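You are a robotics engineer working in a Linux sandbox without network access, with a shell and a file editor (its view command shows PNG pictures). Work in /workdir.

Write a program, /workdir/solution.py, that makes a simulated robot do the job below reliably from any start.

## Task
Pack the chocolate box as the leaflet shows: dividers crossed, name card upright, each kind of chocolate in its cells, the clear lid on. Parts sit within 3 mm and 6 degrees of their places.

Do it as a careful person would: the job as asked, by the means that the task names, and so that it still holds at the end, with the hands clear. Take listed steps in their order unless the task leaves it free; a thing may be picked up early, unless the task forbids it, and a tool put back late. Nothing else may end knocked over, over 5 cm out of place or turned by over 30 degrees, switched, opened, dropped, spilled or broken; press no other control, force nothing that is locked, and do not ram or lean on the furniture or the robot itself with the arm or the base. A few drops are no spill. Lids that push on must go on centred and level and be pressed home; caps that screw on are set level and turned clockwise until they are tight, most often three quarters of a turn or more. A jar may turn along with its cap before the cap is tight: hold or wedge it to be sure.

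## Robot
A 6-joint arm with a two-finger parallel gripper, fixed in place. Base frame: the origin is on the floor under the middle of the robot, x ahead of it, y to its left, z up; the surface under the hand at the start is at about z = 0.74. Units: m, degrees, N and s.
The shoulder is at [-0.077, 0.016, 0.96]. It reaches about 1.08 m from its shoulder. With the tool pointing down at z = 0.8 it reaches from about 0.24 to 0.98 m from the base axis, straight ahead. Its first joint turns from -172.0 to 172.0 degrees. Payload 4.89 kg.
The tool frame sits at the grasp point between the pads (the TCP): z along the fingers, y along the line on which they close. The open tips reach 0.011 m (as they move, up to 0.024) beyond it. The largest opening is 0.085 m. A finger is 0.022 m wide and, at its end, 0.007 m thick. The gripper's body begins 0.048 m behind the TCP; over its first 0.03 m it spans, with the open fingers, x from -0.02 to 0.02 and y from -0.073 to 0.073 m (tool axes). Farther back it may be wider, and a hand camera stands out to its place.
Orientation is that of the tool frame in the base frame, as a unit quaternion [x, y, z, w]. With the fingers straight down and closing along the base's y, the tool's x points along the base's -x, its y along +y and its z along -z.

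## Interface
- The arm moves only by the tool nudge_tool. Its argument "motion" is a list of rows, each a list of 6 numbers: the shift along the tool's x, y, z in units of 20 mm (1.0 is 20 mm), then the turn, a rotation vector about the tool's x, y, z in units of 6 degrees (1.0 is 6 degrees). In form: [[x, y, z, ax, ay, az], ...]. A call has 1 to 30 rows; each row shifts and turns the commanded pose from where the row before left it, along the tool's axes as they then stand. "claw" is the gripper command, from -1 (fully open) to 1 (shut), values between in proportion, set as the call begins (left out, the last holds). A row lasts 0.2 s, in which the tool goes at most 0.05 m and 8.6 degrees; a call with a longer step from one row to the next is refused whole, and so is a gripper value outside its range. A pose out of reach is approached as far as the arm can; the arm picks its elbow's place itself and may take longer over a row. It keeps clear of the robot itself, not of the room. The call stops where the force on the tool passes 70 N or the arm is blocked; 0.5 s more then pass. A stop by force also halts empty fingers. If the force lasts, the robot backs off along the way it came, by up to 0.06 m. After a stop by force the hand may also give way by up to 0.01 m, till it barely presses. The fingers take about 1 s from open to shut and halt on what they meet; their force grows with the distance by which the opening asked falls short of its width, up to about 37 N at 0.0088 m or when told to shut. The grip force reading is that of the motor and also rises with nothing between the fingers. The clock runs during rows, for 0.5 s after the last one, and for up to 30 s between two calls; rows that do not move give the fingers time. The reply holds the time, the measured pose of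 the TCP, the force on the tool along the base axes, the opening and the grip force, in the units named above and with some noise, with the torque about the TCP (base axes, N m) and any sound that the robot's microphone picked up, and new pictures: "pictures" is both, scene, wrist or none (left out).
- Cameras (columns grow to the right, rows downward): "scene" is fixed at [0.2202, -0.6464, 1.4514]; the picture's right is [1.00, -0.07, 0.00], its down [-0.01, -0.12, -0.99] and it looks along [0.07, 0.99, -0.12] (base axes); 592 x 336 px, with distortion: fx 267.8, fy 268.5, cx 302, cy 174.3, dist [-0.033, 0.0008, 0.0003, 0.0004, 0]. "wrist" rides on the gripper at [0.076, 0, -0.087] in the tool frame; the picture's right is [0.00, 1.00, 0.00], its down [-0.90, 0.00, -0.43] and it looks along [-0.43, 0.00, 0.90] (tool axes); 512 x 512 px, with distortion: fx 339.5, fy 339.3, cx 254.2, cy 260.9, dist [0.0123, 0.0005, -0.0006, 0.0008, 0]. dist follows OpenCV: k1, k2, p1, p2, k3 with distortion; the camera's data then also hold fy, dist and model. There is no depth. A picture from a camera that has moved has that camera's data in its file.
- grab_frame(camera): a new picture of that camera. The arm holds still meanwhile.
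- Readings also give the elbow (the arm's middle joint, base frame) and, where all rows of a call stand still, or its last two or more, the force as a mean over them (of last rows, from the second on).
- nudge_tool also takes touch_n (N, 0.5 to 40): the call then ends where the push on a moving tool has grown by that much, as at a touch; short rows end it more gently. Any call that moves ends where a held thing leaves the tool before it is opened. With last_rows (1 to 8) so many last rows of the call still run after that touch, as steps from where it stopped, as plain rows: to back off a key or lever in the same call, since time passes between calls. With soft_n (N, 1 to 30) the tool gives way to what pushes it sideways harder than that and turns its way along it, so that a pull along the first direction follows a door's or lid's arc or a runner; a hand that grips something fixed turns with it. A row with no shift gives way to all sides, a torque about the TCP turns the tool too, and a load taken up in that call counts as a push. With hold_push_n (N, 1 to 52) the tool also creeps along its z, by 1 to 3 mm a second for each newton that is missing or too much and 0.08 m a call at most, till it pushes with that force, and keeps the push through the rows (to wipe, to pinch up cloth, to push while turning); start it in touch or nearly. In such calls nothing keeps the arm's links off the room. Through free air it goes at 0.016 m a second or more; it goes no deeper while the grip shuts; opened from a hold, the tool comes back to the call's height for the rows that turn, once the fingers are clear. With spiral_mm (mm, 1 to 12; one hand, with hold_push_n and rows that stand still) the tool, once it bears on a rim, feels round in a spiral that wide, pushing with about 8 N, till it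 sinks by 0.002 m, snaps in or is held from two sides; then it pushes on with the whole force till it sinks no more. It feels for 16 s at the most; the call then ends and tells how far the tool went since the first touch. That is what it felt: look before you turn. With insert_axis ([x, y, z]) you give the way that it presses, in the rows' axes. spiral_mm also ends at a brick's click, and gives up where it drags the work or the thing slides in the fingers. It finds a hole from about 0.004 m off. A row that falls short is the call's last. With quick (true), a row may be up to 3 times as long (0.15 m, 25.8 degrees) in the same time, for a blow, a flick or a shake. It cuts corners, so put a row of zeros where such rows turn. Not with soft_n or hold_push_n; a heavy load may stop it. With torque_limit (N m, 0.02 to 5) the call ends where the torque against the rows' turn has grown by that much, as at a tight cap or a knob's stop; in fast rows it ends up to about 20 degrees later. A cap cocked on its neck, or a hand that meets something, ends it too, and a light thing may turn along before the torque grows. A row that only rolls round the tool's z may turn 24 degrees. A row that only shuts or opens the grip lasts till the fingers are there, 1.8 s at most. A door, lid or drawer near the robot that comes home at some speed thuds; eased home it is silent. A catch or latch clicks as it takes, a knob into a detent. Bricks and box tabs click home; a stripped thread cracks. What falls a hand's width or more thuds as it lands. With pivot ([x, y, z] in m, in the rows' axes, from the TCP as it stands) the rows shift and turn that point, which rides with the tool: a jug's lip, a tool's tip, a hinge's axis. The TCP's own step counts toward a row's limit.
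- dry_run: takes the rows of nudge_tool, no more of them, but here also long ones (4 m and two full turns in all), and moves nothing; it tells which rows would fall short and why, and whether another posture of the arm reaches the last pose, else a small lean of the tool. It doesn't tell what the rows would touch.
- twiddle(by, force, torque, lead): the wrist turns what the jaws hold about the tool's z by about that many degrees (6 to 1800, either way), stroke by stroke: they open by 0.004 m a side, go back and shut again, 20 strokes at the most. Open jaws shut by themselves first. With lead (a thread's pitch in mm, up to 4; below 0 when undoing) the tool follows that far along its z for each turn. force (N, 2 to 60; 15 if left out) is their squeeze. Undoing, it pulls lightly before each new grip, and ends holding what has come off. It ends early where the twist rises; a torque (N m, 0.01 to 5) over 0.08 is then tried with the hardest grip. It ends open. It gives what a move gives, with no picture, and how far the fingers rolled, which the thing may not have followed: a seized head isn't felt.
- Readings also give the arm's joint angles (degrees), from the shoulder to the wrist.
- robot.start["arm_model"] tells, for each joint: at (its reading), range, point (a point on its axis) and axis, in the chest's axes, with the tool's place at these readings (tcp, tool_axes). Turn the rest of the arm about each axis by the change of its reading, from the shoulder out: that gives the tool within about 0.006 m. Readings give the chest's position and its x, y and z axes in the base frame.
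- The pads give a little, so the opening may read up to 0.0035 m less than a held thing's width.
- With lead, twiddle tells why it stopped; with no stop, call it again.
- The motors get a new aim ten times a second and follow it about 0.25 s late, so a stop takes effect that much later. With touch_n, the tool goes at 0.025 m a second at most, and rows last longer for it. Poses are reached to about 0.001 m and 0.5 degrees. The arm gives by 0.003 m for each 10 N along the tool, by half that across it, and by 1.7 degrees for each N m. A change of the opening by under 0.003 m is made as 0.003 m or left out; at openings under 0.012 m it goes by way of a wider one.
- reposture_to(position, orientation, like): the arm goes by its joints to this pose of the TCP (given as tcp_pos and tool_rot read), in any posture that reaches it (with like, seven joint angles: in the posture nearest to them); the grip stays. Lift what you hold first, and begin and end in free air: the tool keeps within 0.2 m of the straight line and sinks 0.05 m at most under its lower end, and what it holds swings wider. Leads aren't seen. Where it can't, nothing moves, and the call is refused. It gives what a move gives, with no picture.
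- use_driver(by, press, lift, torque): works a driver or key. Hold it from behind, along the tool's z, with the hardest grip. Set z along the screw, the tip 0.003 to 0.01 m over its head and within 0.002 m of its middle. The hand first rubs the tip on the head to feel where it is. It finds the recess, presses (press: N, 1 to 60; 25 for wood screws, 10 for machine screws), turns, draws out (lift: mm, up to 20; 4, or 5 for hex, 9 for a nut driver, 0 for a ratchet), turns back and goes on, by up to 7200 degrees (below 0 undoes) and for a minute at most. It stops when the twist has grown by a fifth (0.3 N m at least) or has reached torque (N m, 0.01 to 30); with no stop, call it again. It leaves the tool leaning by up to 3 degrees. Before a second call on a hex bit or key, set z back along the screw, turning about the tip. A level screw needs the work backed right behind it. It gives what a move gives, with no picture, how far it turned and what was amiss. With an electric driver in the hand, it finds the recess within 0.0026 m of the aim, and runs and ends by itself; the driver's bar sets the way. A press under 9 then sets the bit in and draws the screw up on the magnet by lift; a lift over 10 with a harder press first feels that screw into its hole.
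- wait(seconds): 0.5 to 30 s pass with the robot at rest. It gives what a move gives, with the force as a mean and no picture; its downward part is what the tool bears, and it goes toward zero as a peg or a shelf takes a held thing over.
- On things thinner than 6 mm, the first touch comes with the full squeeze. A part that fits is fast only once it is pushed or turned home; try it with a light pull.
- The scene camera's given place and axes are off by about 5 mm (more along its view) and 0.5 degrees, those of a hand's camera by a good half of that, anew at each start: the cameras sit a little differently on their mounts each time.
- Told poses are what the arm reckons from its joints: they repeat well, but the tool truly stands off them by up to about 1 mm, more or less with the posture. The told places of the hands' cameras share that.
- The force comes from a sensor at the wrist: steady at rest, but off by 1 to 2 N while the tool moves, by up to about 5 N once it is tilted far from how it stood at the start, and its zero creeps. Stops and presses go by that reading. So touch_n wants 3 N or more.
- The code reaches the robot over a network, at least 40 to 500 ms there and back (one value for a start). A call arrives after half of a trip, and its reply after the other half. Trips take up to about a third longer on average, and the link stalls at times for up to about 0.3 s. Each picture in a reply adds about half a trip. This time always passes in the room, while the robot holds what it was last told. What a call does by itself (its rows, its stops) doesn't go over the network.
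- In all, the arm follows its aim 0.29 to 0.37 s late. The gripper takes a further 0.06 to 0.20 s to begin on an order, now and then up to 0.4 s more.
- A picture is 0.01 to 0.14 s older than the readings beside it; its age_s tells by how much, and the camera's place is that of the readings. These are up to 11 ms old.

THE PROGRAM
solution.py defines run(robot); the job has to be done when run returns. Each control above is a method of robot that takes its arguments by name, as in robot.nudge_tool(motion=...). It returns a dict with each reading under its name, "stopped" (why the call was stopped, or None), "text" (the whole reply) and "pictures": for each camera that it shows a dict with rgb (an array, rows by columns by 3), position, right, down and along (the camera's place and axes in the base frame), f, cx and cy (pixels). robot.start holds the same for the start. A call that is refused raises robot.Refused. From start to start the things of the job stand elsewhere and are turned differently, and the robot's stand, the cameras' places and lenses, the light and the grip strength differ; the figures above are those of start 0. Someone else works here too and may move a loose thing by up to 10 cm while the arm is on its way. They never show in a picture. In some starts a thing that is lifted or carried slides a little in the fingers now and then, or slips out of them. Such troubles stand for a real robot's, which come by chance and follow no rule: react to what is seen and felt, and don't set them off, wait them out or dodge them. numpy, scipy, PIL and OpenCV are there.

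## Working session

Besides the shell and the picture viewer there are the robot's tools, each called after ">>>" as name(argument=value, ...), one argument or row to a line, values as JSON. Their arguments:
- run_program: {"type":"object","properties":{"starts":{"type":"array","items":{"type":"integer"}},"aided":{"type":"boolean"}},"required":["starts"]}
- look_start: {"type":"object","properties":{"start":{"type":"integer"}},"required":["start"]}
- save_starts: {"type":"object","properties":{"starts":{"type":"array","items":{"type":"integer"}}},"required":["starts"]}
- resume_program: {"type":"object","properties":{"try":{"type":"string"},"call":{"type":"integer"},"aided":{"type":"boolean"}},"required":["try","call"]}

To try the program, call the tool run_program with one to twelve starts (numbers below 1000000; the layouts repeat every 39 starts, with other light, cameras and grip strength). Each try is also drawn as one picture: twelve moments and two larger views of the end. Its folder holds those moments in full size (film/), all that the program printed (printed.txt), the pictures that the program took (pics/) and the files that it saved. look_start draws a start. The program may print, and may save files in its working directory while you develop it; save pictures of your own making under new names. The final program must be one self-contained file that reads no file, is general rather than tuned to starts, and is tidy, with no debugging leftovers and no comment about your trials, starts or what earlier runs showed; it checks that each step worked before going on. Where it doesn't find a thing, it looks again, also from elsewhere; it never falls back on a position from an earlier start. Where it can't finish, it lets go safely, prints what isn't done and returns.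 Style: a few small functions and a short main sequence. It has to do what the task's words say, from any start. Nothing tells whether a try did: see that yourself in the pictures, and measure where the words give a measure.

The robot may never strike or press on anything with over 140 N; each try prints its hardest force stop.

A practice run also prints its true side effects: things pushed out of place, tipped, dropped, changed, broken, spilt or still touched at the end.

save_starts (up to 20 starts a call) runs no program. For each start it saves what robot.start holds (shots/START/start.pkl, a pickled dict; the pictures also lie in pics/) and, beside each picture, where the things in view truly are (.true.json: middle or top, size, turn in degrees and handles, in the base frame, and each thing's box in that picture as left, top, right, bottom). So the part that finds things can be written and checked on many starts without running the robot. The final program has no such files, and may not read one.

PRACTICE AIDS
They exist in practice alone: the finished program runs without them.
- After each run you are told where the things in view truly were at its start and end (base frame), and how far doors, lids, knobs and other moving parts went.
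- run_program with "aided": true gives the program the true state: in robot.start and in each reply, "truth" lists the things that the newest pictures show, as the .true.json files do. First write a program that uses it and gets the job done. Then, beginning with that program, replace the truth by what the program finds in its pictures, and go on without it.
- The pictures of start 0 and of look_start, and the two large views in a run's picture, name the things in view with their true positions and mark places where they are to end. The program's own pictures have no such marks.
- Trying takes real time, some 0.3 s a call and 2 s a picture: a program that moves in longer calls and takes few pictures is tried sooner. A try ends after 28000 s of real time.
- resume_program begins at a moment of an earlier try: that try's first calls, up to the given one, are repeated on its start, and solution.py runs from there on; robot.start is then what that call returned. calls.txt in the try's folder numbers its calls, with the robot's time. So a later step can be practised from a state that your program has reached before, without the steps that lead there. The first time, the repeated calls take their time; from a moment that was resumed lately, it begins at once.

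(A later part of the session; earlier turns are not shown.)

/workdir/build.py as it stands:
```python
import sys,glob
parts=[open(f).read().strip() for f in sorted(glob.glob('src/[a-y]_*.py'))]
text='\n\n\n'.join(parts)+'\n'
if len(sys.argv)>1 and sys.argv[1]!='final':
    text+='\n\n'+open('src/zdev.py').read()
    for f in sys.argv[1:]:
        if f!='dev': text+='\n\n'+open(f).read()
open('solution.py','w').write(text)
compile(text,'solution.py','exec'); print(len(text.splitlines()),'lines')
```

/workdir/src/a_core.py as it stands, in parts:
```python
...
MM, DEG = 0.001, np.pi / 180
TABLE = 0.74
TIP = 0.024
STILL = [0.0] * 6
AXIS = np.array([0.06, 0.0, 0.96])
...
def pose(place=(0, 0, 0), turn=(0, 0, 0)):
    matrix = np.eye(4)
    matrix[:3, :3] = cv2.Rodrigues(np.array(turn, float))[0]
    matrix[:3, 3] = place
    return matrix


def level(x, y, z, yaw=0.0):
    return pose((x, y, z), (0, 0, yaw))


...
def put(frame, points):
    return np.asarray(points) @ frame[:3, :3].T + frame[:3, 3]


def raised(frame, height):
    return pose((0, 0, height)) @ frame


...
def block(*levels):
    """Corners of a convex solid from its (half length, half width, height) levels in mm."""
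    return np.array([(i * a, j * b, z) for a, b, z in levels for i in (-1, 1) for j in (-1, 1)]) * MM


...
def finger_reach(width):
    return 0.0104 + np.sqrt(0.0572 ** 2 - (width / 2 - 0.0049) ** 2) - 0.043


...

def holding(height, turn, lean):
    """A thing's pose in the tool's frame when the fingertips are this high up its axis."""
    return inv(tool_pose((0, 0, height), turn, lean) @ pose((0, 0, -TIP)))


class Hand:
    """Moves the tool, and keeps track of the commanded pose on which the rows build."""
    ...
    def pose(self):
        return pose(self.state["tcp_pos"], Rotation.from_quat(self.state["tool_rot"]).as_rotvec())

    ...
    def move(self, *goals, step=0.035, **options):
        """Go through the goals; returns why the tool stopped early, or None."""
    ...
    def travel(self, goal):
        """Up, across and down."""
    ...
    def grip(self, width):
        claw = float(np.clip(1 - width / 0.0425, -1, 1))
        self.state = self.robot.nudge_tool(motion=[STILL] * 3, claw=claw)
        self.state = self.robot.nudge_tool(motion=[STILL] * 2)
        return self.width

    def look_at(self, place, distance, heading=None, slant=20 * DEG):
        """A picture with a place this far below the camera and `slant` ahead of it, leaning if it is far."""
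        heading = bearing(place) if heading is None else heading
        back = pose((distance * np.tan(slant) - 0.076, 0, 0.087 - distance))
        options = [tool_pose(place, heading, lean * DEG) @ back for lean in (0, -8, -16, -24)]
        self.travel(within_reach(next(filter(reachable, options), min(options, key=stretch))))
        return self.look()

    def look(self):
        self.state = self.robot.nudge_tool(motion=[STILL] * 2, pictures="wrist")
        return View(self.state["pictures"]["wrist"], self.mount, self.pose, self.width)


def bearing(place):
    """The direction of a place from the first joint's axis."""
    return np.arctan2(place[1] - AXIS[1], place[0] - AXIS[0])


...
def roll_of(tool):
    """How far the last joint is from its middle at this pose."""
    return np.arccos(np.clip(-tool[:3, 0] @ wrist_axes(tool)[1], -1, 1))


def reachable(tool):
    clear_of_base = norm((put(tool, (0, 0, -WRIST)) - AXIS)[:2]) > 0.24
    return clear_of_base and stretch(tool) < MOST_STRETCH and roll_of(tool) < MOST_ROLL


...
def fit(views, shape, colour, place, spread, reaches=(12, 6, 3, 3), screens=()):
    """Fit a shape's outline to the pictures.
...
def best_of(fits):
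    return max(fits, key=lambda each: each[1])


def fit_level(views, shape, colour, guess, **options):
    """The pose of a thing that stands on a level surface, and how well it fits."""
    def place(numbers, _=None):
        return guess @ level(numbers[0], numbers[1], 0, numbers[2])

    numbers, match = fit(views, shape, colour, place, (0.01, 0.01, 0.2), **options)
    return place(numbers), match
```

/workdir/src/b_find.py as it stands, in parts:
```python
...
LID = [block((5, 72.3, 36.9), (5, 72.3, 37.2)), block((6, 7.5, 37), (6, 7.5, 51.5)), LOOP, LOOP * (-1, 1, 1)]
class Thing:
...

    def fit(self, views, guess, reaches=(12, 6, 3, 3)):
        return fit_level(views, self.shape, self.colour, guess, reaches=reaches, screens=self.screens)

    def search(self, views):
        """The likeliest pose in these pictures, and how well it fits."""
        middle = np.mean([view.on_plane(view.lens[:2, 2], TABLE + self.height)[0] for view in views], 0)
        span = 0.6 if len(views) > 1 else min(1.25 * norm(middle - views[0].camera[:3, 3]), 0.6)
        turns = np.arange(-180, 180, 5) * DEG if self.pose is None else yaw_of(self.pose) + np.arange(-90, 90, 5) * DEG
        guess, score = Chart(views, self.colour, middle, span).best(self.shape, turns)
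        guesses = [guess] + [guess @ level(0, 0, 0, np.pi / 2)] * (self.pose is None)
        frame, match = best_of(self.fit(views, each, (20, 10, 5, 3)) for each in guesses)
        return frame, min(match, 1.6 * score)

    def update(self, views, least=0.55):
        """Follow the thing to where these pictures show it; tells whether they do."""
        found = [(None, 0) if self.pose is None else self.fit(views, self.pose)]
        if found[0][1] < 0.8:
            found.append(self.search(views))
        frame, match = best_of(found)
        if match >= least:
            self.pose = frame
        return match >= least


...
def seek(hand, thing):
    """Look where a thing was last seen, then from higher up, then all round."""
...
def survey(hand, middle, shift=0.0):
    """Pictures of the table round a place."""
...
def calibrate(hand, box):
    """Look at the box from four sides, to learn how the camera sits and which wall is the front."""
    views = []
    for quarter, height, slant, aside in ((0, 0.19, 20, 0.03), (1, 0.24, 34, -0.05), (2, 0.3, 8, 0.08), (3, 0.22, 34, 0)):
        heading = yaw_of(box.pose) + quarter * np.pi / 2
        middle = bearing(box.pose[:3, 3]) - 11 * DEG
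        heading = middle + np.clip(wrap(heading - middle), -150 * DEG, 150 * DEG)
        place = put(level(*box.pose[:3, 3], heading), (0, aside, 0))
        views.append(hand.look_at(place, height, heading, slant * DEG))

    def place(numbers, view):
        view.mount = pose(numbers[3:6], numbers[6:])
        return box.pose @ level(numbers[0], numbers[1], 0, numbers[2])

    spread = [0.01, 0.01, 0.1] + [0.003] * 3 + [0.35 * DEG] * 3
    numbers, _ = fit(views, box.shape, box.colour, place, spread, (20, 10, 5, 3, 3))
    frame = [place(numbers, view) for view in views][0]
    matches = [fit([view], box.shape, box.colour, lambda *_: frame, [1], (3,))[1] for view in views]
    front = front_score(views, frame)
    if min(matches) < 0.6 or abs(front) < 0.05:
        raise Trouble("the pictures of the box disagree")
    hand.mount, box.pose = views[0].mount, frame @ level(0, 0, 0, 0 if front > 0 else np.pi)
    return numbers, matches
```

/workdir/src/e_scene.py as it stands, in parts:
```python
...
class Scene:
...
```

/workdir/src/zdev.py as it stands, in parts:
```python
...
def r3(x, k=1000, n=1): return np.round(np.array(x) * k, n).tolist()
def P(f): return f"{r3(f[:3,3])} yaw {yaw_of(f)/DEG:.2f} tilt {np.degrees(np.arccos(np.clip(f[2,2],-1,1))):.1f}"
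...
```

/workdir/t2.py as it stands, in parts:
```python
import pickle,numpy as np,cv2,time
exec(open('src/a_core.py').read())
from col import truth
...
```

View /workdir/tmp/m.png

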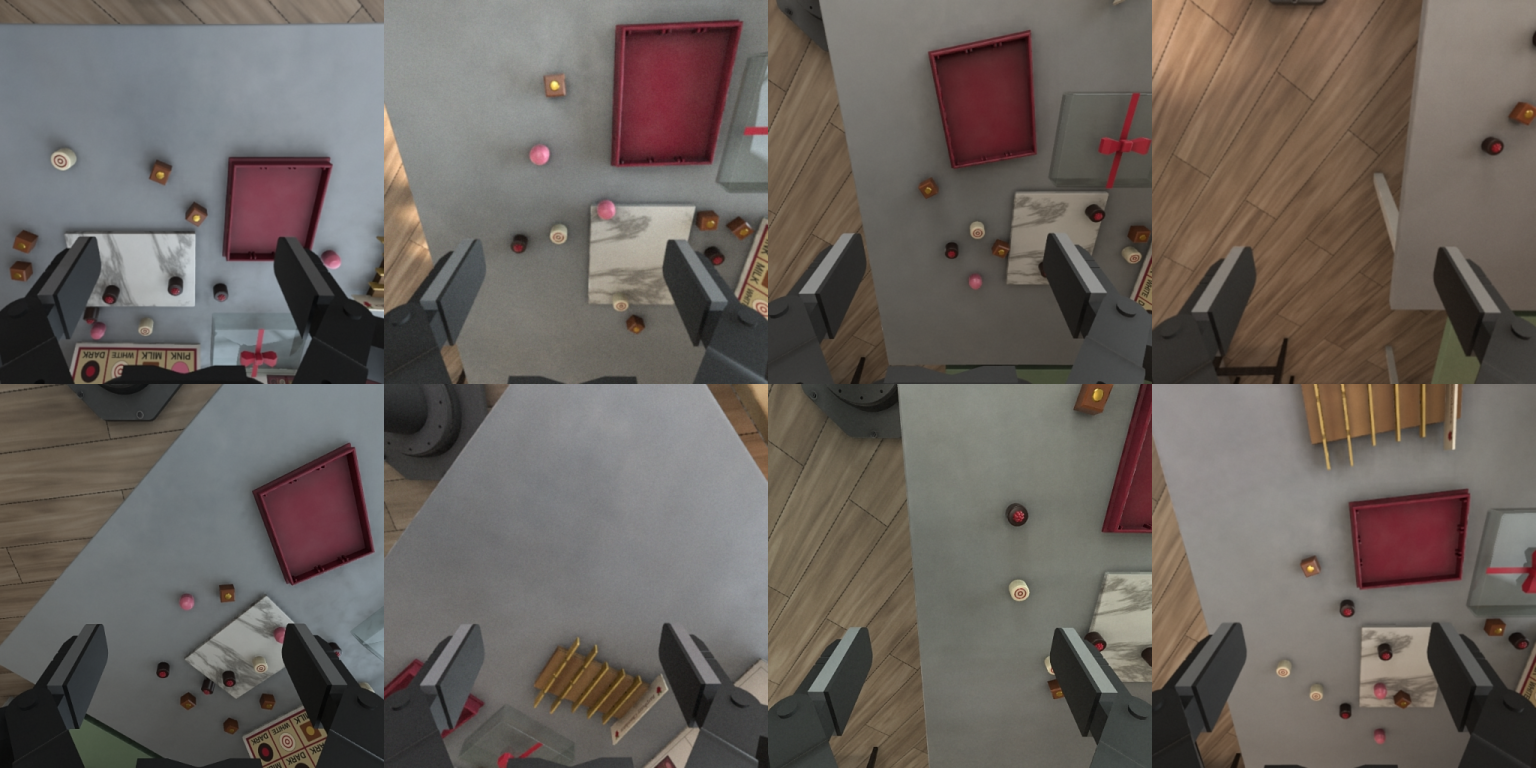

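```bash
cd /workdir
python - <<'E'
s=open('src/a_core.py').read()
s=s.replace("TIP = 0.024\n","")
s=s.replace('''def holding(height, turn, lean):''','''def holding(height, turn, lean, width=0.02):''').replace("pose((0, 0, -TIP))","pose((0, 0, -finger_reach(width)))")
s=s.replace('''def fit_level(views, shape, colour, guess, **options):''','''def fit_level(views, shape, colour, guess, stray=0.01, **options):''').replace("place, (0.01, 0.01, 0.2), **options)","place, (stray, stray, 20 * stray), **options)")
open('src/a_core.py','w').write(s)
s=open('src/b_find.py').read()
s=s.replace('''    def fit(self, views, guess, reaches=(12, 6, 3, 3)):
        return fit_level(views, self.shape, self.colour, guess, reaches=reaches, screens=self.screens)
''','''    def fit(self, views, guess, stray=0.01, reaches=(20, 10, 5, 3)):
        return fit_level(views, self.shape, self.colour, guess, stray, reaches=reaches, screens=self.screens)

    def track(self, view):
        """Correct the pose a little from a close picture; tells whether the thing is still there."""
        frame, match = self.fit([view], self.pose, 0.0007, (6, 3, 3))
        if match > 0.6:
            self.pose = frame
        return match > 0.6
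''').replace("best_of(self.fit(views, each, (20, 10, 5, 3)) for each in guesses)","best_of(self.fit(views, each) for each in guesses)")
s=s.replace("else self.fit(views, self.pose)]","else self.fit(views, self.pose, 0.003, (12, 6, 3, 3))]")
s=s.replace("numbers, _ = fit(views, box.shape, box.colour, place, spread, (20, 10, 5, 3, 3))","numbers, _ = fit(views, box.shape, box.colour, place, spread, (20, 10, 5, 3, 3), box.screens)").replace("[1], (3,))[1]","[1], (3,), box.screens)[1]")
open('src/b_find.py','w').write(s)
E
cat > tmp/T.py <<'E'
def TEST(robot):
    hand = Hand(robot); scene = Scene(); box, lid, c = scene.box, scene.lid, scene.parts[-1]
    box.screens=[put(c.place,block((81,3,10),(81,5,34)))]
    seek(hand, box); print(calibrate(hand, box)[1]); scene.survey(hand)
    for turn, size in ((0,.015),(90,.068)):
        hand.grip(.085); p=seek(hand, lid)[:3,3]
        views=[hand.look_at(p+(0,0,.04),.17,bearing(p)+t*DEG,22*DEG) for t in (-30,30)]
        print([ (P(f),round(m,2)) for f,m in [lid.fit(v,lid.pose) for v in (views[:1],views[1:],views)]])
        lid.pose=lid.fit(views,lid.pose)[0]
        opts=[]
        for lean in np.array([0,-8,8,-16,16,-24,24])*DEG:
            for t in (turn,turn+180):
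                hold=holding(.039+.011*abs(np.sin(lean)),t*DEG,lean,size); tool=lid.pose@inv(hold)
                if reachable(raised(tool,.03)): opts.append((20*abs(lean)+roll_of(tool),hold))
        if not opts: print('no reach'); continue
        hold=min(opts,key=lambda e:e[0])[1]; tool=lid.pose@inv(hold); print('hold',P(hold))
        hand.grip(size+.012); hand.travel(raised(tool,.025)); print(lid.track(hand.look()),P(lid.pose)); tool=lid.pose@inv(hold)
        print(hand.move(tool,step=.003,touch_n=5), hand.grip(0)); hold=inv(hand.pose)@lid.pose; hold[1,3]=0
        hand.move(raised(hand.aim,.05),step=.008); hand.state=robot.wait(seconds=.6); print('F',hand.state['contact_force'])
        v=hand.look()
        n,m=fit([v],LID,crimson,lambda n,_: v.tool@hold@pose(n[:3],n[3:]),[.002,.002,.001,.01,.01,.03],(12,6,3,3)); print('inhand',r3(n[:3]),r3(n[3:],1/DEG,2),m)
        hold=hold@level(n[0],n[1],0,n[5])
        homes=sorted((box.pose@level(0,0,.0053,t) for t in (0,np.pi)),key=lambda h:roll_of(h@inv(hold))); home=homes[0]@inv(hold)
        hand.travel(raised(home,.04)); v=hand.look(); print('track',box.fit([v],box.pose,.0007,(6,3,3))[1])
        n,m=fit([v],LID,crimson,lambda n,_: v.tool@hold@pose(n[:3],n[3:]),[.002,.002,.001,.01,.01,.03],(12,6,3,3)); print('inhand',r3(n[:3]),r3(n[3:],1/DEG,2),m)
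        for h in (.03,.022,.017,.012,.008,.004,.001,-.002):
            s=hand.move(raised(home,h),step=.002,touch_n=12); print(h,r3((hand.pose-home)[:3,3]),hand.state['contact_force'],bool(s))
            if s: break
        hand.look()
        hand.state=robot.nudge_tool(motion=[STILL]*8,hold_push_n=25); hand.aim=hand.pose; print(hand.state['text'][:600]); print(r3((hand.pose-home)[:3,3]))
        if turn==0:
            hand.move(raised(home,.05),step=.004); print('F',hand.state['contact_force'],hand.width)
            back=lid.pose@inv(hold); hand.travel(raised(back,.01)); hand.move(raised(back,-.002),step=.002,touch_n=5)
        hand.grip(size+.012); hand.move(raised(hand.aim,.04))
    hand.grip(.085)
    for t in (0,90): hand.look_at(box.pose[:3,3],.25,bearing(box.pose[:3,3])+t*DEG,30*DEG)
E
python build.py tmp/T.py
```

```text
1105 lines
```

>>> resume_program(
  try="013_start97",
  call=525,
  aided=true,
)

```text
start 97: the program crashed; ended at 1087 s after 14 calls; force stops 0; side effects: none; picture: runs/014_start97/film.png
truly, at the start (base frame, m): chocolate box middle [0.375, 0.657, 0.751], turned 5.0 degrees; long divider middle [0.213, 0.459, 0.756], turned 23.0 degrees; long divider middle [0.201, 0.489, 0.756], turned 23.0 degrees; short divider middle [0.188, 0.518, 0.756], turned 23.0 degrees; short divider middle [0.176, 0.547, 0.756], turned 23.0 degrees; short divider middle [0.163, 0.577, 0.756], turned 23.0 degrees; name card middle [0.15, 0.606, 0.764], turned 23.0 degrees; dark chocolate middle [0.383, 0.447, 0.754], turned 118.0 degrees; dark chocolate middle [0.554, 0.795, 0.754], turned 60.0 degrees; dark chocolate middle [0.637, 0.801, 0.754], turned -129.0 degrees; milk chocolate middle [0.766, 0.639, 0.751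], turned 11.0 degrees; milk chocolate middle [0.604, 0.544, 0.752], turned -167.0 degrees; milk chocolate middle [0.527, 0.688, 0.761], turned -46.0 degrees; milk chocolate middle [0.696, 0.805, 0.751], turned -122.0 degrees; pink chocolate middle [0.416, 0.508, 0.752], turned 77.0 degrees; pink chocolate middle [0.577, 0.485, 0.752], turned 23.0 degrees
truly, at the end (base frame, m): chocolate box middle [0.375, 0.657, 0.751], turned 5.0 degrees; long divider middle [0.374, 0.673, 0.753], turned 5.0 degrees; long divider middle [0.377, 0.633, 0.753], turned 5.0 degrees; short divider middle [0.375, 0.654, 0.753], turned 95.0 degrees; short divider middle [0.336, 0.65, 0.753], turned 95.0 degrees; short divider middle [0.416, 0.657, 0.753], turned 95.0 degrees; name card middle [0.369, 0.719, 0.761], turned 5.0 degrees; dark chocolate middle [0.356, 0.651, 0.759], turned 104.0 degrees; dark chocolate middle [0.439, 0.618, 0.759], turned 79.0 degrees; dark chocolate middle [0.312, 0.687, 0.759], turned 94.0 degrees; dark chocolate middle [0.395, 0.654, 0.759], turned -166.0 degrees; milk chocolate middle [0.435, 0.658, 0.756], turned 5.0 degrees; milk chocolate middle [0.392, 0.695, 0.756], turned -173.0 degrees; milk chocolate middle [0.316, 0.647, 0.756], turned 5.0 degrees; milk chocolate middle [0.359, 0.612, 0.756], turned -85.0 degrees; pink chocolate middle [0.432, 0.697, 0.757], turned 123.0 degrees
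Traceback (most recent call last):
  File "solution.py", line 1067, in run
    (globals().get('TEST') or _run)(_Robot(robot))
    ~~~~~~~~~~~~~~~~~~~~~~~~~~~~~~~^^^^^^^^^^^^^^^
  File "solution.py", line 1073, in TEST
    seek(hand, box); print(calibrate(hand, box)[1]); scene.survey(hand)
    ~~~~^^^^^^^^^^^
  File "solution.py", line 1058, in g
    try: out = f(*a, **k)
               ~^^^^^^^^^
  File "solution.py", line 559, in seek
    raise Trouble(f"the {thing.name} is not to be seen")
<run_path>.Trouble: the box is not to be seen
```

```bash
cd /workdir && ls && wc -l src/*.py && cat src/a_core.py
```

```text
build.py
cal1.py
ch.py
col.py
dv.py
geo.py
ic.py
lib0.py
m1.py
mm.py
mont.py
pics
runs
shapefit.py
shots
solution.py
src
start0
t1.py
t10.py
t2.py
t3.py
t4.py
t5.py
t6.py
t7.py
t8.py
t9.py
tmp
vis.py
  486 src/a_core.py
  117 src/b_find.py
  101 src/c_parts.py
  104 src/d_sweets.py
   81 src/e_scene.py
  117 src/f_pack.py
    2 src/y_main.py
   45 src/zdev.py
 1053 total
"""Pack the chocolate box in the leaflet's order: dividers, name card, chocolates, lid.

Lengths are in metres and angles in radians; poses are 4 x 4 matrices in the base frame.
The box's frame has x along its length and y toward the name card.
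"""
import cv2
import numpy as np
from numpy.linalg import inv, norm
from scipy.optimize import least_squares
from scipy.spatial import cKDTree
from scipy.spatial.transform import Rotation

MM, DEG = 0.001, np.pi / 180
TABLE = 0.74
STILL = [0.0] * 6
AXIS = np.array([0.06, 0.0, 0.96])
ARM, SIDESTEP, LINK, WRIST = 0.817, 0.134, 0.1, 0.242
MOST_STRETCH, MOST_ROLL = 0.985, 160 * DEG
CARRY = TABLE + 0.115


class Trouble(Exception):
    """A step did not work."""


# ---------------------------------------------------------------- geometry

def pose(place=(0, 0, 0), turn=(0, 0, 0)):
    matrix = np.eye(4)
    matrix[:3, :3] = cv2.Rodrigues(np.array(turn, float))[0]
    matrix[:3, 3] = place
    return matrix


def level(x, y, z, yaw=0.0):
    return pose((x, y, z), (0, 0, yaw))


def tool_pose(place, heading, lean=0.0):
    """Fingers down, the camera looking toward `heading`; a positive lean tips it back, and lifts it."""
    return pose(place, (0, 0, heading)) @ pose(turn=(0, np.pi + lean, 0))


def put(frame, points):
    return np.asarray(points) @ frame[:3, :3].T + frame[:3, 3]


def raised(frame, height):
    return pose((0, 0, height)) @ frame


def wrap(angle, period=2 * np.pi):
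    return (angle + period / 2) % period - period / 2


def yaw_of(frame):
    return np.arctan2(frame[1, 0], frame[0, 0])


def heading_of(tool):
    return np.arctan2(-tool[0, 1], tool[1, 1])


def tilt_of(frame):
    return np.arccos(np.clip(frame[2, 2], -1, 1))


def rotation_between(first, second):
    return Rotation.from_matrix(first[:3, :3].T @ second[:3, :3]).as_rotvec()


def block(*levels):
    """Corners of a convex solid from its (half length, half width, height) levels in mm."""
    return np.array([(i * a, j * b, z) for a, b, z in levels for i in (-1, 1) for j in (-1, 1)]) * MM


def turned(*levels):
    """Corners of a round solid from its (radius, height) levels in mm."""
    angles = np.arange(20) * np.pi / 10
    return np.array([(r * np.cos(t), r * np.sin(t), z) for r, z in levels for t in angles]) * MM


# ---------------------------------------------------------------- colours

def ramp(value, low, high):
    return np.clip((value - low) / (high - low), 0, 1)


def tones(colour):
    """Redness, yellowness and lightness, all zero on the grey table."""
    red, green, blue = np.moveaxis(np.log(np.maximum(colour, 0) + 0.04), -1, 0)
    return red - green, green - blue, red


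def crimson(red, yellow, light):
    return ramp(red - yellow, 0.2, 0.9)


def berry(red, yellow, light):
    return ramp(red - yellow, 0.2, 0.45)


def gold(red, yellow, light):
    return ramp(yellow - 1.3 * red, 0.02, 0.2) * ramp(yellow, 0.15, 0.3)


def warm(red, yellow, light):
    return ramp(yellow, 0.1, 0.28)


def ivory(red, yellow, light):
    return np.clip(light + 2.5 * np.minimum(yellow, 0.2) - 4 * np.maximum(red - 0.08, 0), -0.8, 1)


def cream(red, yellow, light):
    return ramp(yellow, 0.05, 0.14) * ramp(red, 0.34, 0.2) * ramp(light - red, -0.45, -0.1)


def plain(red, yellow, light):
    return ramp(np.hypot(red, yellow), 0.22, 0.13) * ramp(light, -1.1, -0.8)


def bare(red, yellow, light):
    return ramp(np.hypot(red, yellow), 0.18, 0.1) * ramp(np.abs(light + 0.1), 0.4, 0.2)


def rosy(red, yellow, light):
    return ramp(red - yellow, 0.15, 0.4) * ramp(light - red, -0.9, -0.5)


def brown(red, yellow, light):
    return ramp(red + yellow, 0.17, 0.4) * ramp(yellow, 0.0, 0.09) * ramp(red, 0.08, 0.18)


def black(red, yellow, light):
    return ramp(light - red, -0.35, -0.75) * ramp(yellow, 0.32, 0.2)


def sombre(red, yellow, light):
    return np.minimum(red, 0.3) + np.clip(np.minimum(red, 0.3) - light, -0.1, 2) - 1.5 * ramp(red, 0.35, 0.8)


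# ---------------------------------------------------------------- the hand

def finger_reach(width):
    return 0.0104 + np.sqrt(0.0572 ** 2 - (width / 2 - 0.0049) ** 2) - 0.043


def hand_shape(width):
    """Convex pieces of the gripper in the tool frame."""
    inner, tip = width / 2 / MM, finger_reach(width) / MM
    finger = [(11, inner, inner + 7, tip), (11, inner, inner + 13, tip - 28), (11, inner, inner + 25, tip - 36)]
    links = [(14, inner, inner + 26, tip - 36), (20, 20, max(inner + 32, 64), -52), (20, 20, max(inner + 32, 64), -78)]
    pieces = [np.array([(i * x, side * y, z) for x, *span, z in piece for y in span for i in (-1, 1)]) * MM
              for piece in (finger, links) for side in (-1, 1)]
    return pieces + [block((20, 38, -55), (38, 45, -80), (38, 45, -150))]


def hand_points(width):
    """Points on the gripper, its camera and the wrist."""
    camera = put(pose((0.076, 0, -0.095)), block((14, 25, -14), (14, 25, 14)))
    points = [piece * (part, 1, 1) for piece in hand_shape(width) for part in (1, 0.5, 0)]
    return np.vstack(points + [camera, block((60, 60, -200), (60, 60, -290))])


def holding(height, turn, lean, width=0.02):
    """A thing's pose in the tool's frame when the fingertips are this high up its axis."""
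    return inv(tool_pose((0, 0, height), turn, lean) @ pose((0, 0, -finger_reach(width))))


class Hand:
    """Moves the tool, and keeps track of the commanded pose on which the rows build."""

    def __init__(self, robot):
        self.robot = robot
        self.state = robot.start
        self.aim = self.pose
        self.heading = self.joint_heading()
        self.mount = np.eye(4)

    @property
    def pose(self):
        return pose(self.state["tcp_pos"], Rotation.from_quat(self.state["tool_rot"]).as_rotvec())

    @property
    def width(self):
        return self.state["width"]

    def joint_heading(self):
        joints = self.state["joint angles"]
        rough = (joints[0] - joints[-1]) * DEG
        return rough + wrap(heading_of(self.aim) - rough)

    def path(self, goals, step):
        """Poses from the commanded one through the goals, a row apart, within the last joint's range."""
        poses, heading = [self.aim], self.heading
        for goal in goals:
            start, middle = poses[-1], arm_bearing(goal)
            swing = middle + wrap(heading_of(goal) - middle) - heading
            tip = rotation_between(start, level(0, 0, 0, -swing) @ goal)
            shift = goal[:3, 3] - start[:3, 3]
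            count = int(max(norm(shift) / step, (abs(swing) + norm(tip)) / (8 * DEG))) + 1
            for part in np.arange(1, count + 1) / count:
                poses.append(level(0, 0, 0, swing * part) @ start @ pose(turn=tip * part))
                poses[-1][:3, 3] = start[:3, 3] + shift * part
            heading += swing
        return poses

    def move(self, *goals, step=0.035, **options):
        """Go through the goals; returns why the tool stopped early, or None."""
        poses = self.path(goals, step)
        for first in range(0, len(poses) - 1, 30):
            part = poses[first:first + 31]
            rows = [[*map(float, (inv(a) @ b)[:3, 3] / 0.02), *map(float, rotation_between(a, b) / (6 * DEG))]
                    for a, b in zip(part, part[1:])]
            self.state = self.robot.nudge_tool(motion=rows, **options)
            self.follow(part)
            if self.state["stopped"]:
                return self.state["stopped"]
        return None

    def travel(self, goal):
        """Up, across and down."""
        height = max(CARRY, self.aim[2, 3], goal[2, 3])
        over = [within_reach(raised(end, height - end[2, 3])) for end in (self.aim, goal)]
        near = norm(goal[:2, 3] - self.aim[:2, 3]) < 0.02 and norm(rotation_between(self.aim, goal)) < 10 * DEG
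        stopped = self.move(*([] if near else over), goal)
        if stopped:
            raise Trouble(stopped)

    def follow(self, poses):
        """Bring the record of the commanded pose into line with a call's outcome."""
        now, self.aim = self.pose, poses[-1].copy()
        if self.state["stopped"]:
            steps = [a + (b - a) * part for a, b in zip(poses, poses[1:]) for part in np.linspace(0, 1, 60)]
            near = min(steps, key=lambda p: norm(p[:3, 3] - now[:3, 3]) + 0.05 * norm(p[:3, :3] - now[:3, :3]))
            self.aim = pose(near[:3, 3], Rotation.from_matrix(near[:3, :3]).as_rotvec())
        miss, twist = now[:3, 3] - self.aim[:3, 3], rotation_between(self.aim, now)
        if norm(self.state["contact_force"]) < 4 or self.state["stopped"]:
            self.aim = self.aim @ pose(turn=twist * (1 if norm(twist) > 1.2 * DEG else 0.04))
            self.aim[:3, 3] += miss * (1 if norm(miss) > 2.5 * MM else 0.15)
        self.heading = self.joint_heading()

    def grip(self, width):
        claw = float(np.clip(1 - width / 0.0425, -1, 1))
        self.state = self.robot.nudge_tool(motion=[STILL] * 3, claw=claw)
        self.state = self.robot.nudge_tool(motion=[STILL] * 2)
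        return self.width

    def look_at(self, place, distance, heading=None, slant=20 * DEG):
        """A picture with a place this far below the camera and `slant` ahead of it, leaning if it is far."""
        heading = bearing(place) if heading is None else heading
        back = pose((distance * np.tan(slant) - 0.076, 0, 0.087 - distance))
        options = [tool_pose(place, heading, lean * DEG) @ back for lean in (0, -8, -16, -24)]
        self.travel(within_reach(next(filter(reachable, options), min(options, key=stretch))))
        return self.look()

    def look(self):
        self.state = self.robot.nudge_tool(motion=[STILL] * 2, pictures="wrist")
        return View(self.state["pictures"]["wrist"], self.mount, self.pose, self.width)


def bearing(place):
    """The direction of a place from the first joint's axis."""
    return np.arctan2(place[1] - AXIS[1], place[0] - AXIS[0])


def arm_bearing(tool):
    """The first joint's angle at this pose of the tool."""
    wrist = put(tool, (0, 0, -WRIST))
    return bearing(wrist) - np.arcsin(min(SIDESTEP / norm((wrist - AXIS)[:2]), 1))


def wrist_axes(tool):
    """The directions of the fourth and the fifth joint's axes at this pose."""
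    across = level(0, 0, 0, arm_bearing(tool))[:3, 1]
    link = np.cross(tool[:3, 2], across)
    return across, link / norm(link)


def stretch(tool):
    """How much of the arm's length this pose takes."""
    across, link = wrist_axes(tool)
    return norm(put(tool, (0, 0, -WRIST)) - LINK * link - SIDESTEP * across - AXIS) / ARM


def roll_of(tool):
    """How far the last joint is from its middle at this pose."""
    return np.arccos(np.clip(-tool[:3, 0] @ wrist_axes(tool)[1], -1, 1))


def reachable(tool):
    clear_of_base = norm((put(tool, (0, 0, -WRIST)) - AXIS)[:2]) > 0.24
    return clear_of_base and stretch(tool) < MOST_STRETCH and roll_of(tool) < MOST_ROLL


def within_reach(tool):
    """The pose, drawn toward the robot as far as needed."""
    while stretch(tool) > MOST_STRETCH:
        tool = pose(level(0, 0, 0, bearing(tool[:3, 3]))[:3, 0] * -0.005) @ tool
    return tool


# ---------------------------------------------------------------- pictures

class View:
    """A white-balanced picture with its camera, and with the gripper masked out."""

    def __init__(self, picture, mount=np.eye(4), tool=None, width=0.085):
        rgb = picture["rgb"].astype(np.float32)
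        bright = rgb.max(2)
        grey = (bright > 60) & (bright < 240) & (bright - rgb.min(2) < 0.22 * bright)
        self.colour = rgb / (np.median(rgb[grey], 0) if grey.mean() > 0.01 else 128)
        self.tones = tones(cv2.GaussianBlur(self.colour, (0, 0), 0.7))
        self.lens = np.array([[picture["f"], 0, picture["cx"]], [0, picture["fy"], picture["cy"]], [0, 0, 1]])
        self.dist = np.array(picture["dist"], float)
        axes = np.array([picture["right"], picture["down"], picture["along"]]).T
        self.told = pose(picture["position"], Rotation.from_matrix(axes).as_rotvec())
        self.mount, self.tool, self.width = mount, tool, width
        self.hidden = np.zeros(bright.shape, bool)
        if tool is not None:
            self.hidden = self.covered(hand_shape(width), tool, 6)

    @property
    def camera(self):
        return self.told @ self.mount

    def pixels(self, points):
        local = put(inv(self.camera), points)
        depth = np.maximum(local[..., 2], 0.01)
        x, y = local[..., 0] / depth, local[..., 1] / depth
        k1, k2, p1, p2 = self.dist[:4]
        r = np.minimum(x * x + y * y, 3)
        gain = 1 + k1 * r + k2 * r * r
        bent = [x * gain + 2 * p1 * x * y + p2 * (r + 2 * x * x), y * gain + 2 * p2 * x * y + p1 * (r + 2 * y * y)]
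        return np.stack(bent, -1) * self.lens[[0, 1], [0, 1]] + self.lens[:2, 2]

    def rays(self, pixels):
        flat = cv2.undistortPoints(np.array(pixels, float).reshape(-1, 1, 2), self.lens, self.dist)[:, 0]
        return np.c_[flat, np.ones(len(flat))] @ self.camera[:3, :3].T

    def on_plane(self, pixels, height):
        eye, rays = self.camera[:3, 3], self.rays(pixels)
        return eye + rays * ((height - eye[2]) / np.minimum(rays[:, 2:], -0.01))

    def sample(self, pixels):
        at = np.float32(pixels)
        return cv2.remap(self.colour, at[..., 0], at[..., 1], cv2.INTER_CUBIC, borderMode=cv2.BORDER_REPLICATE)

    def covered(self, shape, frame, margin=0):
        mask = np.zeros(self.colour.shape[:2], np.uint8)
        for piece in shape:
            cv2.fillConvexPoly(mask, cv2.convexHull(np.int32(self.pixels(put(frame, piece)).round())), 1)
        return cv2.dilate(mask, disc(margin)) > 0

    def shows(self, pixels, border=5):
        rows, columns = self.hidden.shape
        inside = np.clip(pixels, border, [columns - 1 - border, rows - 1 - border])
        return (inside == pixels).all(-1) & ~self.hidden[np.int32(inside[..., 1]), np.int32(inside[..., 0])]


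class Chart:
    """How much of a colour the pictures show on a level plane, seen from straight above."""

    def __init__(self, views, colour, middle, span, cell=0.003):
        self.cell, self.corner = cell, np.array(middle) - (span, span, 0)
        steps = np.arange(0, 2 * span, cell)
        points = self.corner + np.stack(np.meshgrid(steps, steps, [0]), -1)[:, :, 0]
        total, count = 0, 0
        for view in views:
            pixels = np.float32(view.pixels(points))
            rays = points - view.camera[:3, 3]
            weight = view.shows(pixels) * (rays[..., 2] / norm(rays, axis=2)) ** 10
            total = total + weight * cv2.remap(colour(*view.tones), pixels[..., 0], pixels[..., 1], cv2.INTER_LINEAR)
            count = count + weight
        self.share = np.float32(np.where(count > 0, total / np.maximum(count, 1e-12), 0.3))

    def around(self, inner, outer):
        """For each place: the colour's share in a ring round it."""
        ring = disc(round(outer / self.cell))
        hole = round(inner / self.cell)
        ring = ring - np.pad(disc(hole), len(ring) // 2 - hole) * (hole > 0)
        return cv2.filter2D(self.share, -1, np.float32(ring / ring.sum()))

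    def contrast(self, shape, yaw, margin):
        """For each place: the colour's share in the shape's footprint, less that in a margin round it."""
        half = int((max(norm(piece[:, :2], axis=1).max() for piece in shape) + margin) / self.cell) + 2
        inside = np.zeros((2 * half + 1,) * 2, np.uint8)
        for piece in shape:
            corners = (put(level(0, 0, 0, yaw), piece)[:, :2] / self.cell + half) * 16
            cv2.fillConvexPoly(inside, cv2.convexHull(np.int32(corners)), 1, shift=4)
        around = cv2.dilate(inside, disc(round(margin / self.cell))) - inside
        return cv2.filter2D(self.share, -1, np.float32(inside / inside.sum() - around / around.sum()))

    def place(self, row, column):
        return self.corner + (column * self.cell, row * self.cell, 0)

    def best(self, shape, yaws):
        """The level pose in which the shape stands out most, and by how much."""
        peaks = [(*cv2.minMaxLoc(self.contrast(shape, yaw, 0.012))[1::2], yaw) for yaw in yaws]
        score, (column, row), yaw = max(peaks)
        return level(*self.place(row, column)[:2], TABLE, yaw), score


def disc(radius):
    return cv2.getStructuringElement(cv2.MORPH_ELLIPSE, (2 * radius + 1,) * 2)


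def silhouette(view, shape, frame, spacing=3, screens=()):
    """Points of a shape on its outline where no screen hides it, and the outward normals there in the picture."""
    hulls = []
    for piece in [*shape, *screens]:
        pixels = view.pixels(put(frame, piece))
        order = cv2.convexHull(np.float32(pixels), returnPoints=False)[:, 0]
        along = np.roll(pixels[order], -1, 0) - pixels[order]
        length = norm(along, axis=1) + 1e-9
        hulls.append((piece[order], pixels[order], along[:, ::-1] * (1, -1) / length[:, None], length))
    found = []
    for number, (corners, _, normals, length) in enumerate(hulls[:len(shape)]):
        ends = np.cumsum(np.minimum(length, 900))
        stations = np.arange(spacing / 2, ends[-1], spacing)
        side = np.searchsorted(ends, stations)
        back = (ends[side] - stations) / np.minimum(length, 900)[side]
        points = corners[side] * back[:, None] + np.roll(corners, -1, 0)[side] * (1 - back[:, None])
        pixels = view.pixels(put(frame, points))
        keep = view.shows(pixels)
        for _, others, outward, _ in hulls[:number] + hulls[number + 1:]:
            keep &= (((pixels + 0.4 * normals[side])[:, None] - others) * outward).sum(2).max(1) > 0
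        found.append(np.c_[points, normals[side]][keep])
    found = np.vstack(found)
    return found[:, :3], found[:, 3:]


def edges_near(view, pixels, normals, colour, reach):
    """Where the colour ends along each normal, to a fraction of a pixel, and whether it does."""
    steps = np.arange(-reach - 3, reach + 3.1, 0.5)
    profile = view.sample(pixels[:, None] + steps[:, None] * normals[:, None])
    score = colour(*tones(profile))
    drop = (score[:, :-6] + score[:, 1:-5] - score[:, 5:-1] - score[:, 6:])[:, 3:-3] / 2
    best = (drop - 0.1 * np.abs(steps[6:-6]) / reach).argmax(1) + 6
    window = profile[np.arange(len(pixels))[:, None], best[:, None] + np.arange(-5, 6)]
    inner, outer = window[:, :2].mean(1, keepdims=True), window[:, -2:].mean(1, keepdims=True)
    share = ((window - outer) * (inner - outer)).sum(2) / (((inner - outer) ** 2).sum(2) + 1e-6)
    found = pixels + normals * (steps[best] + (np.clip(share, -0.1, 1.1).sum(1) - 5.5) / 2)[:, None]
    return found, (drop.max(1) > 0.2) & view.shows(found)


def fit(views, shape, colour, place, spread, reaches=(12, 6, 3, 3), screens=()):
    """Fit a shape's outline to the pictures.

    place(numbers, view) gives the shape's pose; the numbers start at zero and may stray by about
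    `spread`. Returns the numbers and the share of the outline that lies on an edge.
    """
    numbers, spread = np.zeros(len(spread)), np.array(spread)
    for reach in reaches:
        marks, expected = [], 0
        for view in views:
            frame = place(numbers * spread, view)
            points, normals = silhouette(view, shape, frame, screens=screens)
            expected += len(points)
            if len(points):
                found, good = edges_near(view, view.pixels(put(frame, points)), normals, colour, reach)
                marks.append((view, points[good], normals[good], found[good]))

        def misses(trial):
            return np.concatenate([((view.pixels(put(place(trial * spread, view), points)) - found) * normals).sum(1)
                                   for view, points, normals, found in marks] + [trial * 0.5])

        if expected < 12:
            return numbers * spread, 0.0
        numbers = least_squares(misses, numbers, loss="cauchy", f_scale=max(0.5, reach / 5), max_nfev=12).x
    slack = 3.0 if np.allclose(views[0].mount, np.eye(4)) else 1.3
    return numbers * spread, (np.abs(misses(numbers)[:-len(spread)]) < slack).sum() / expected


def best_of(fits):
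    return max(fits, key=lambda each: each[1])


def fit_level(views, shape, colour, guess, stray=0.01, **options):
    """The pose of a thing that stands on a level surface, and how well it fits."""
    def place(numbers, _=None):
        return guess @ level(numbers[0], numbers[1], 0, numbers[2])

    numbers, match = fit(views, shape, colour, place, (stray, stray, 20 * stray), **options)
    return place(numbers), match
```

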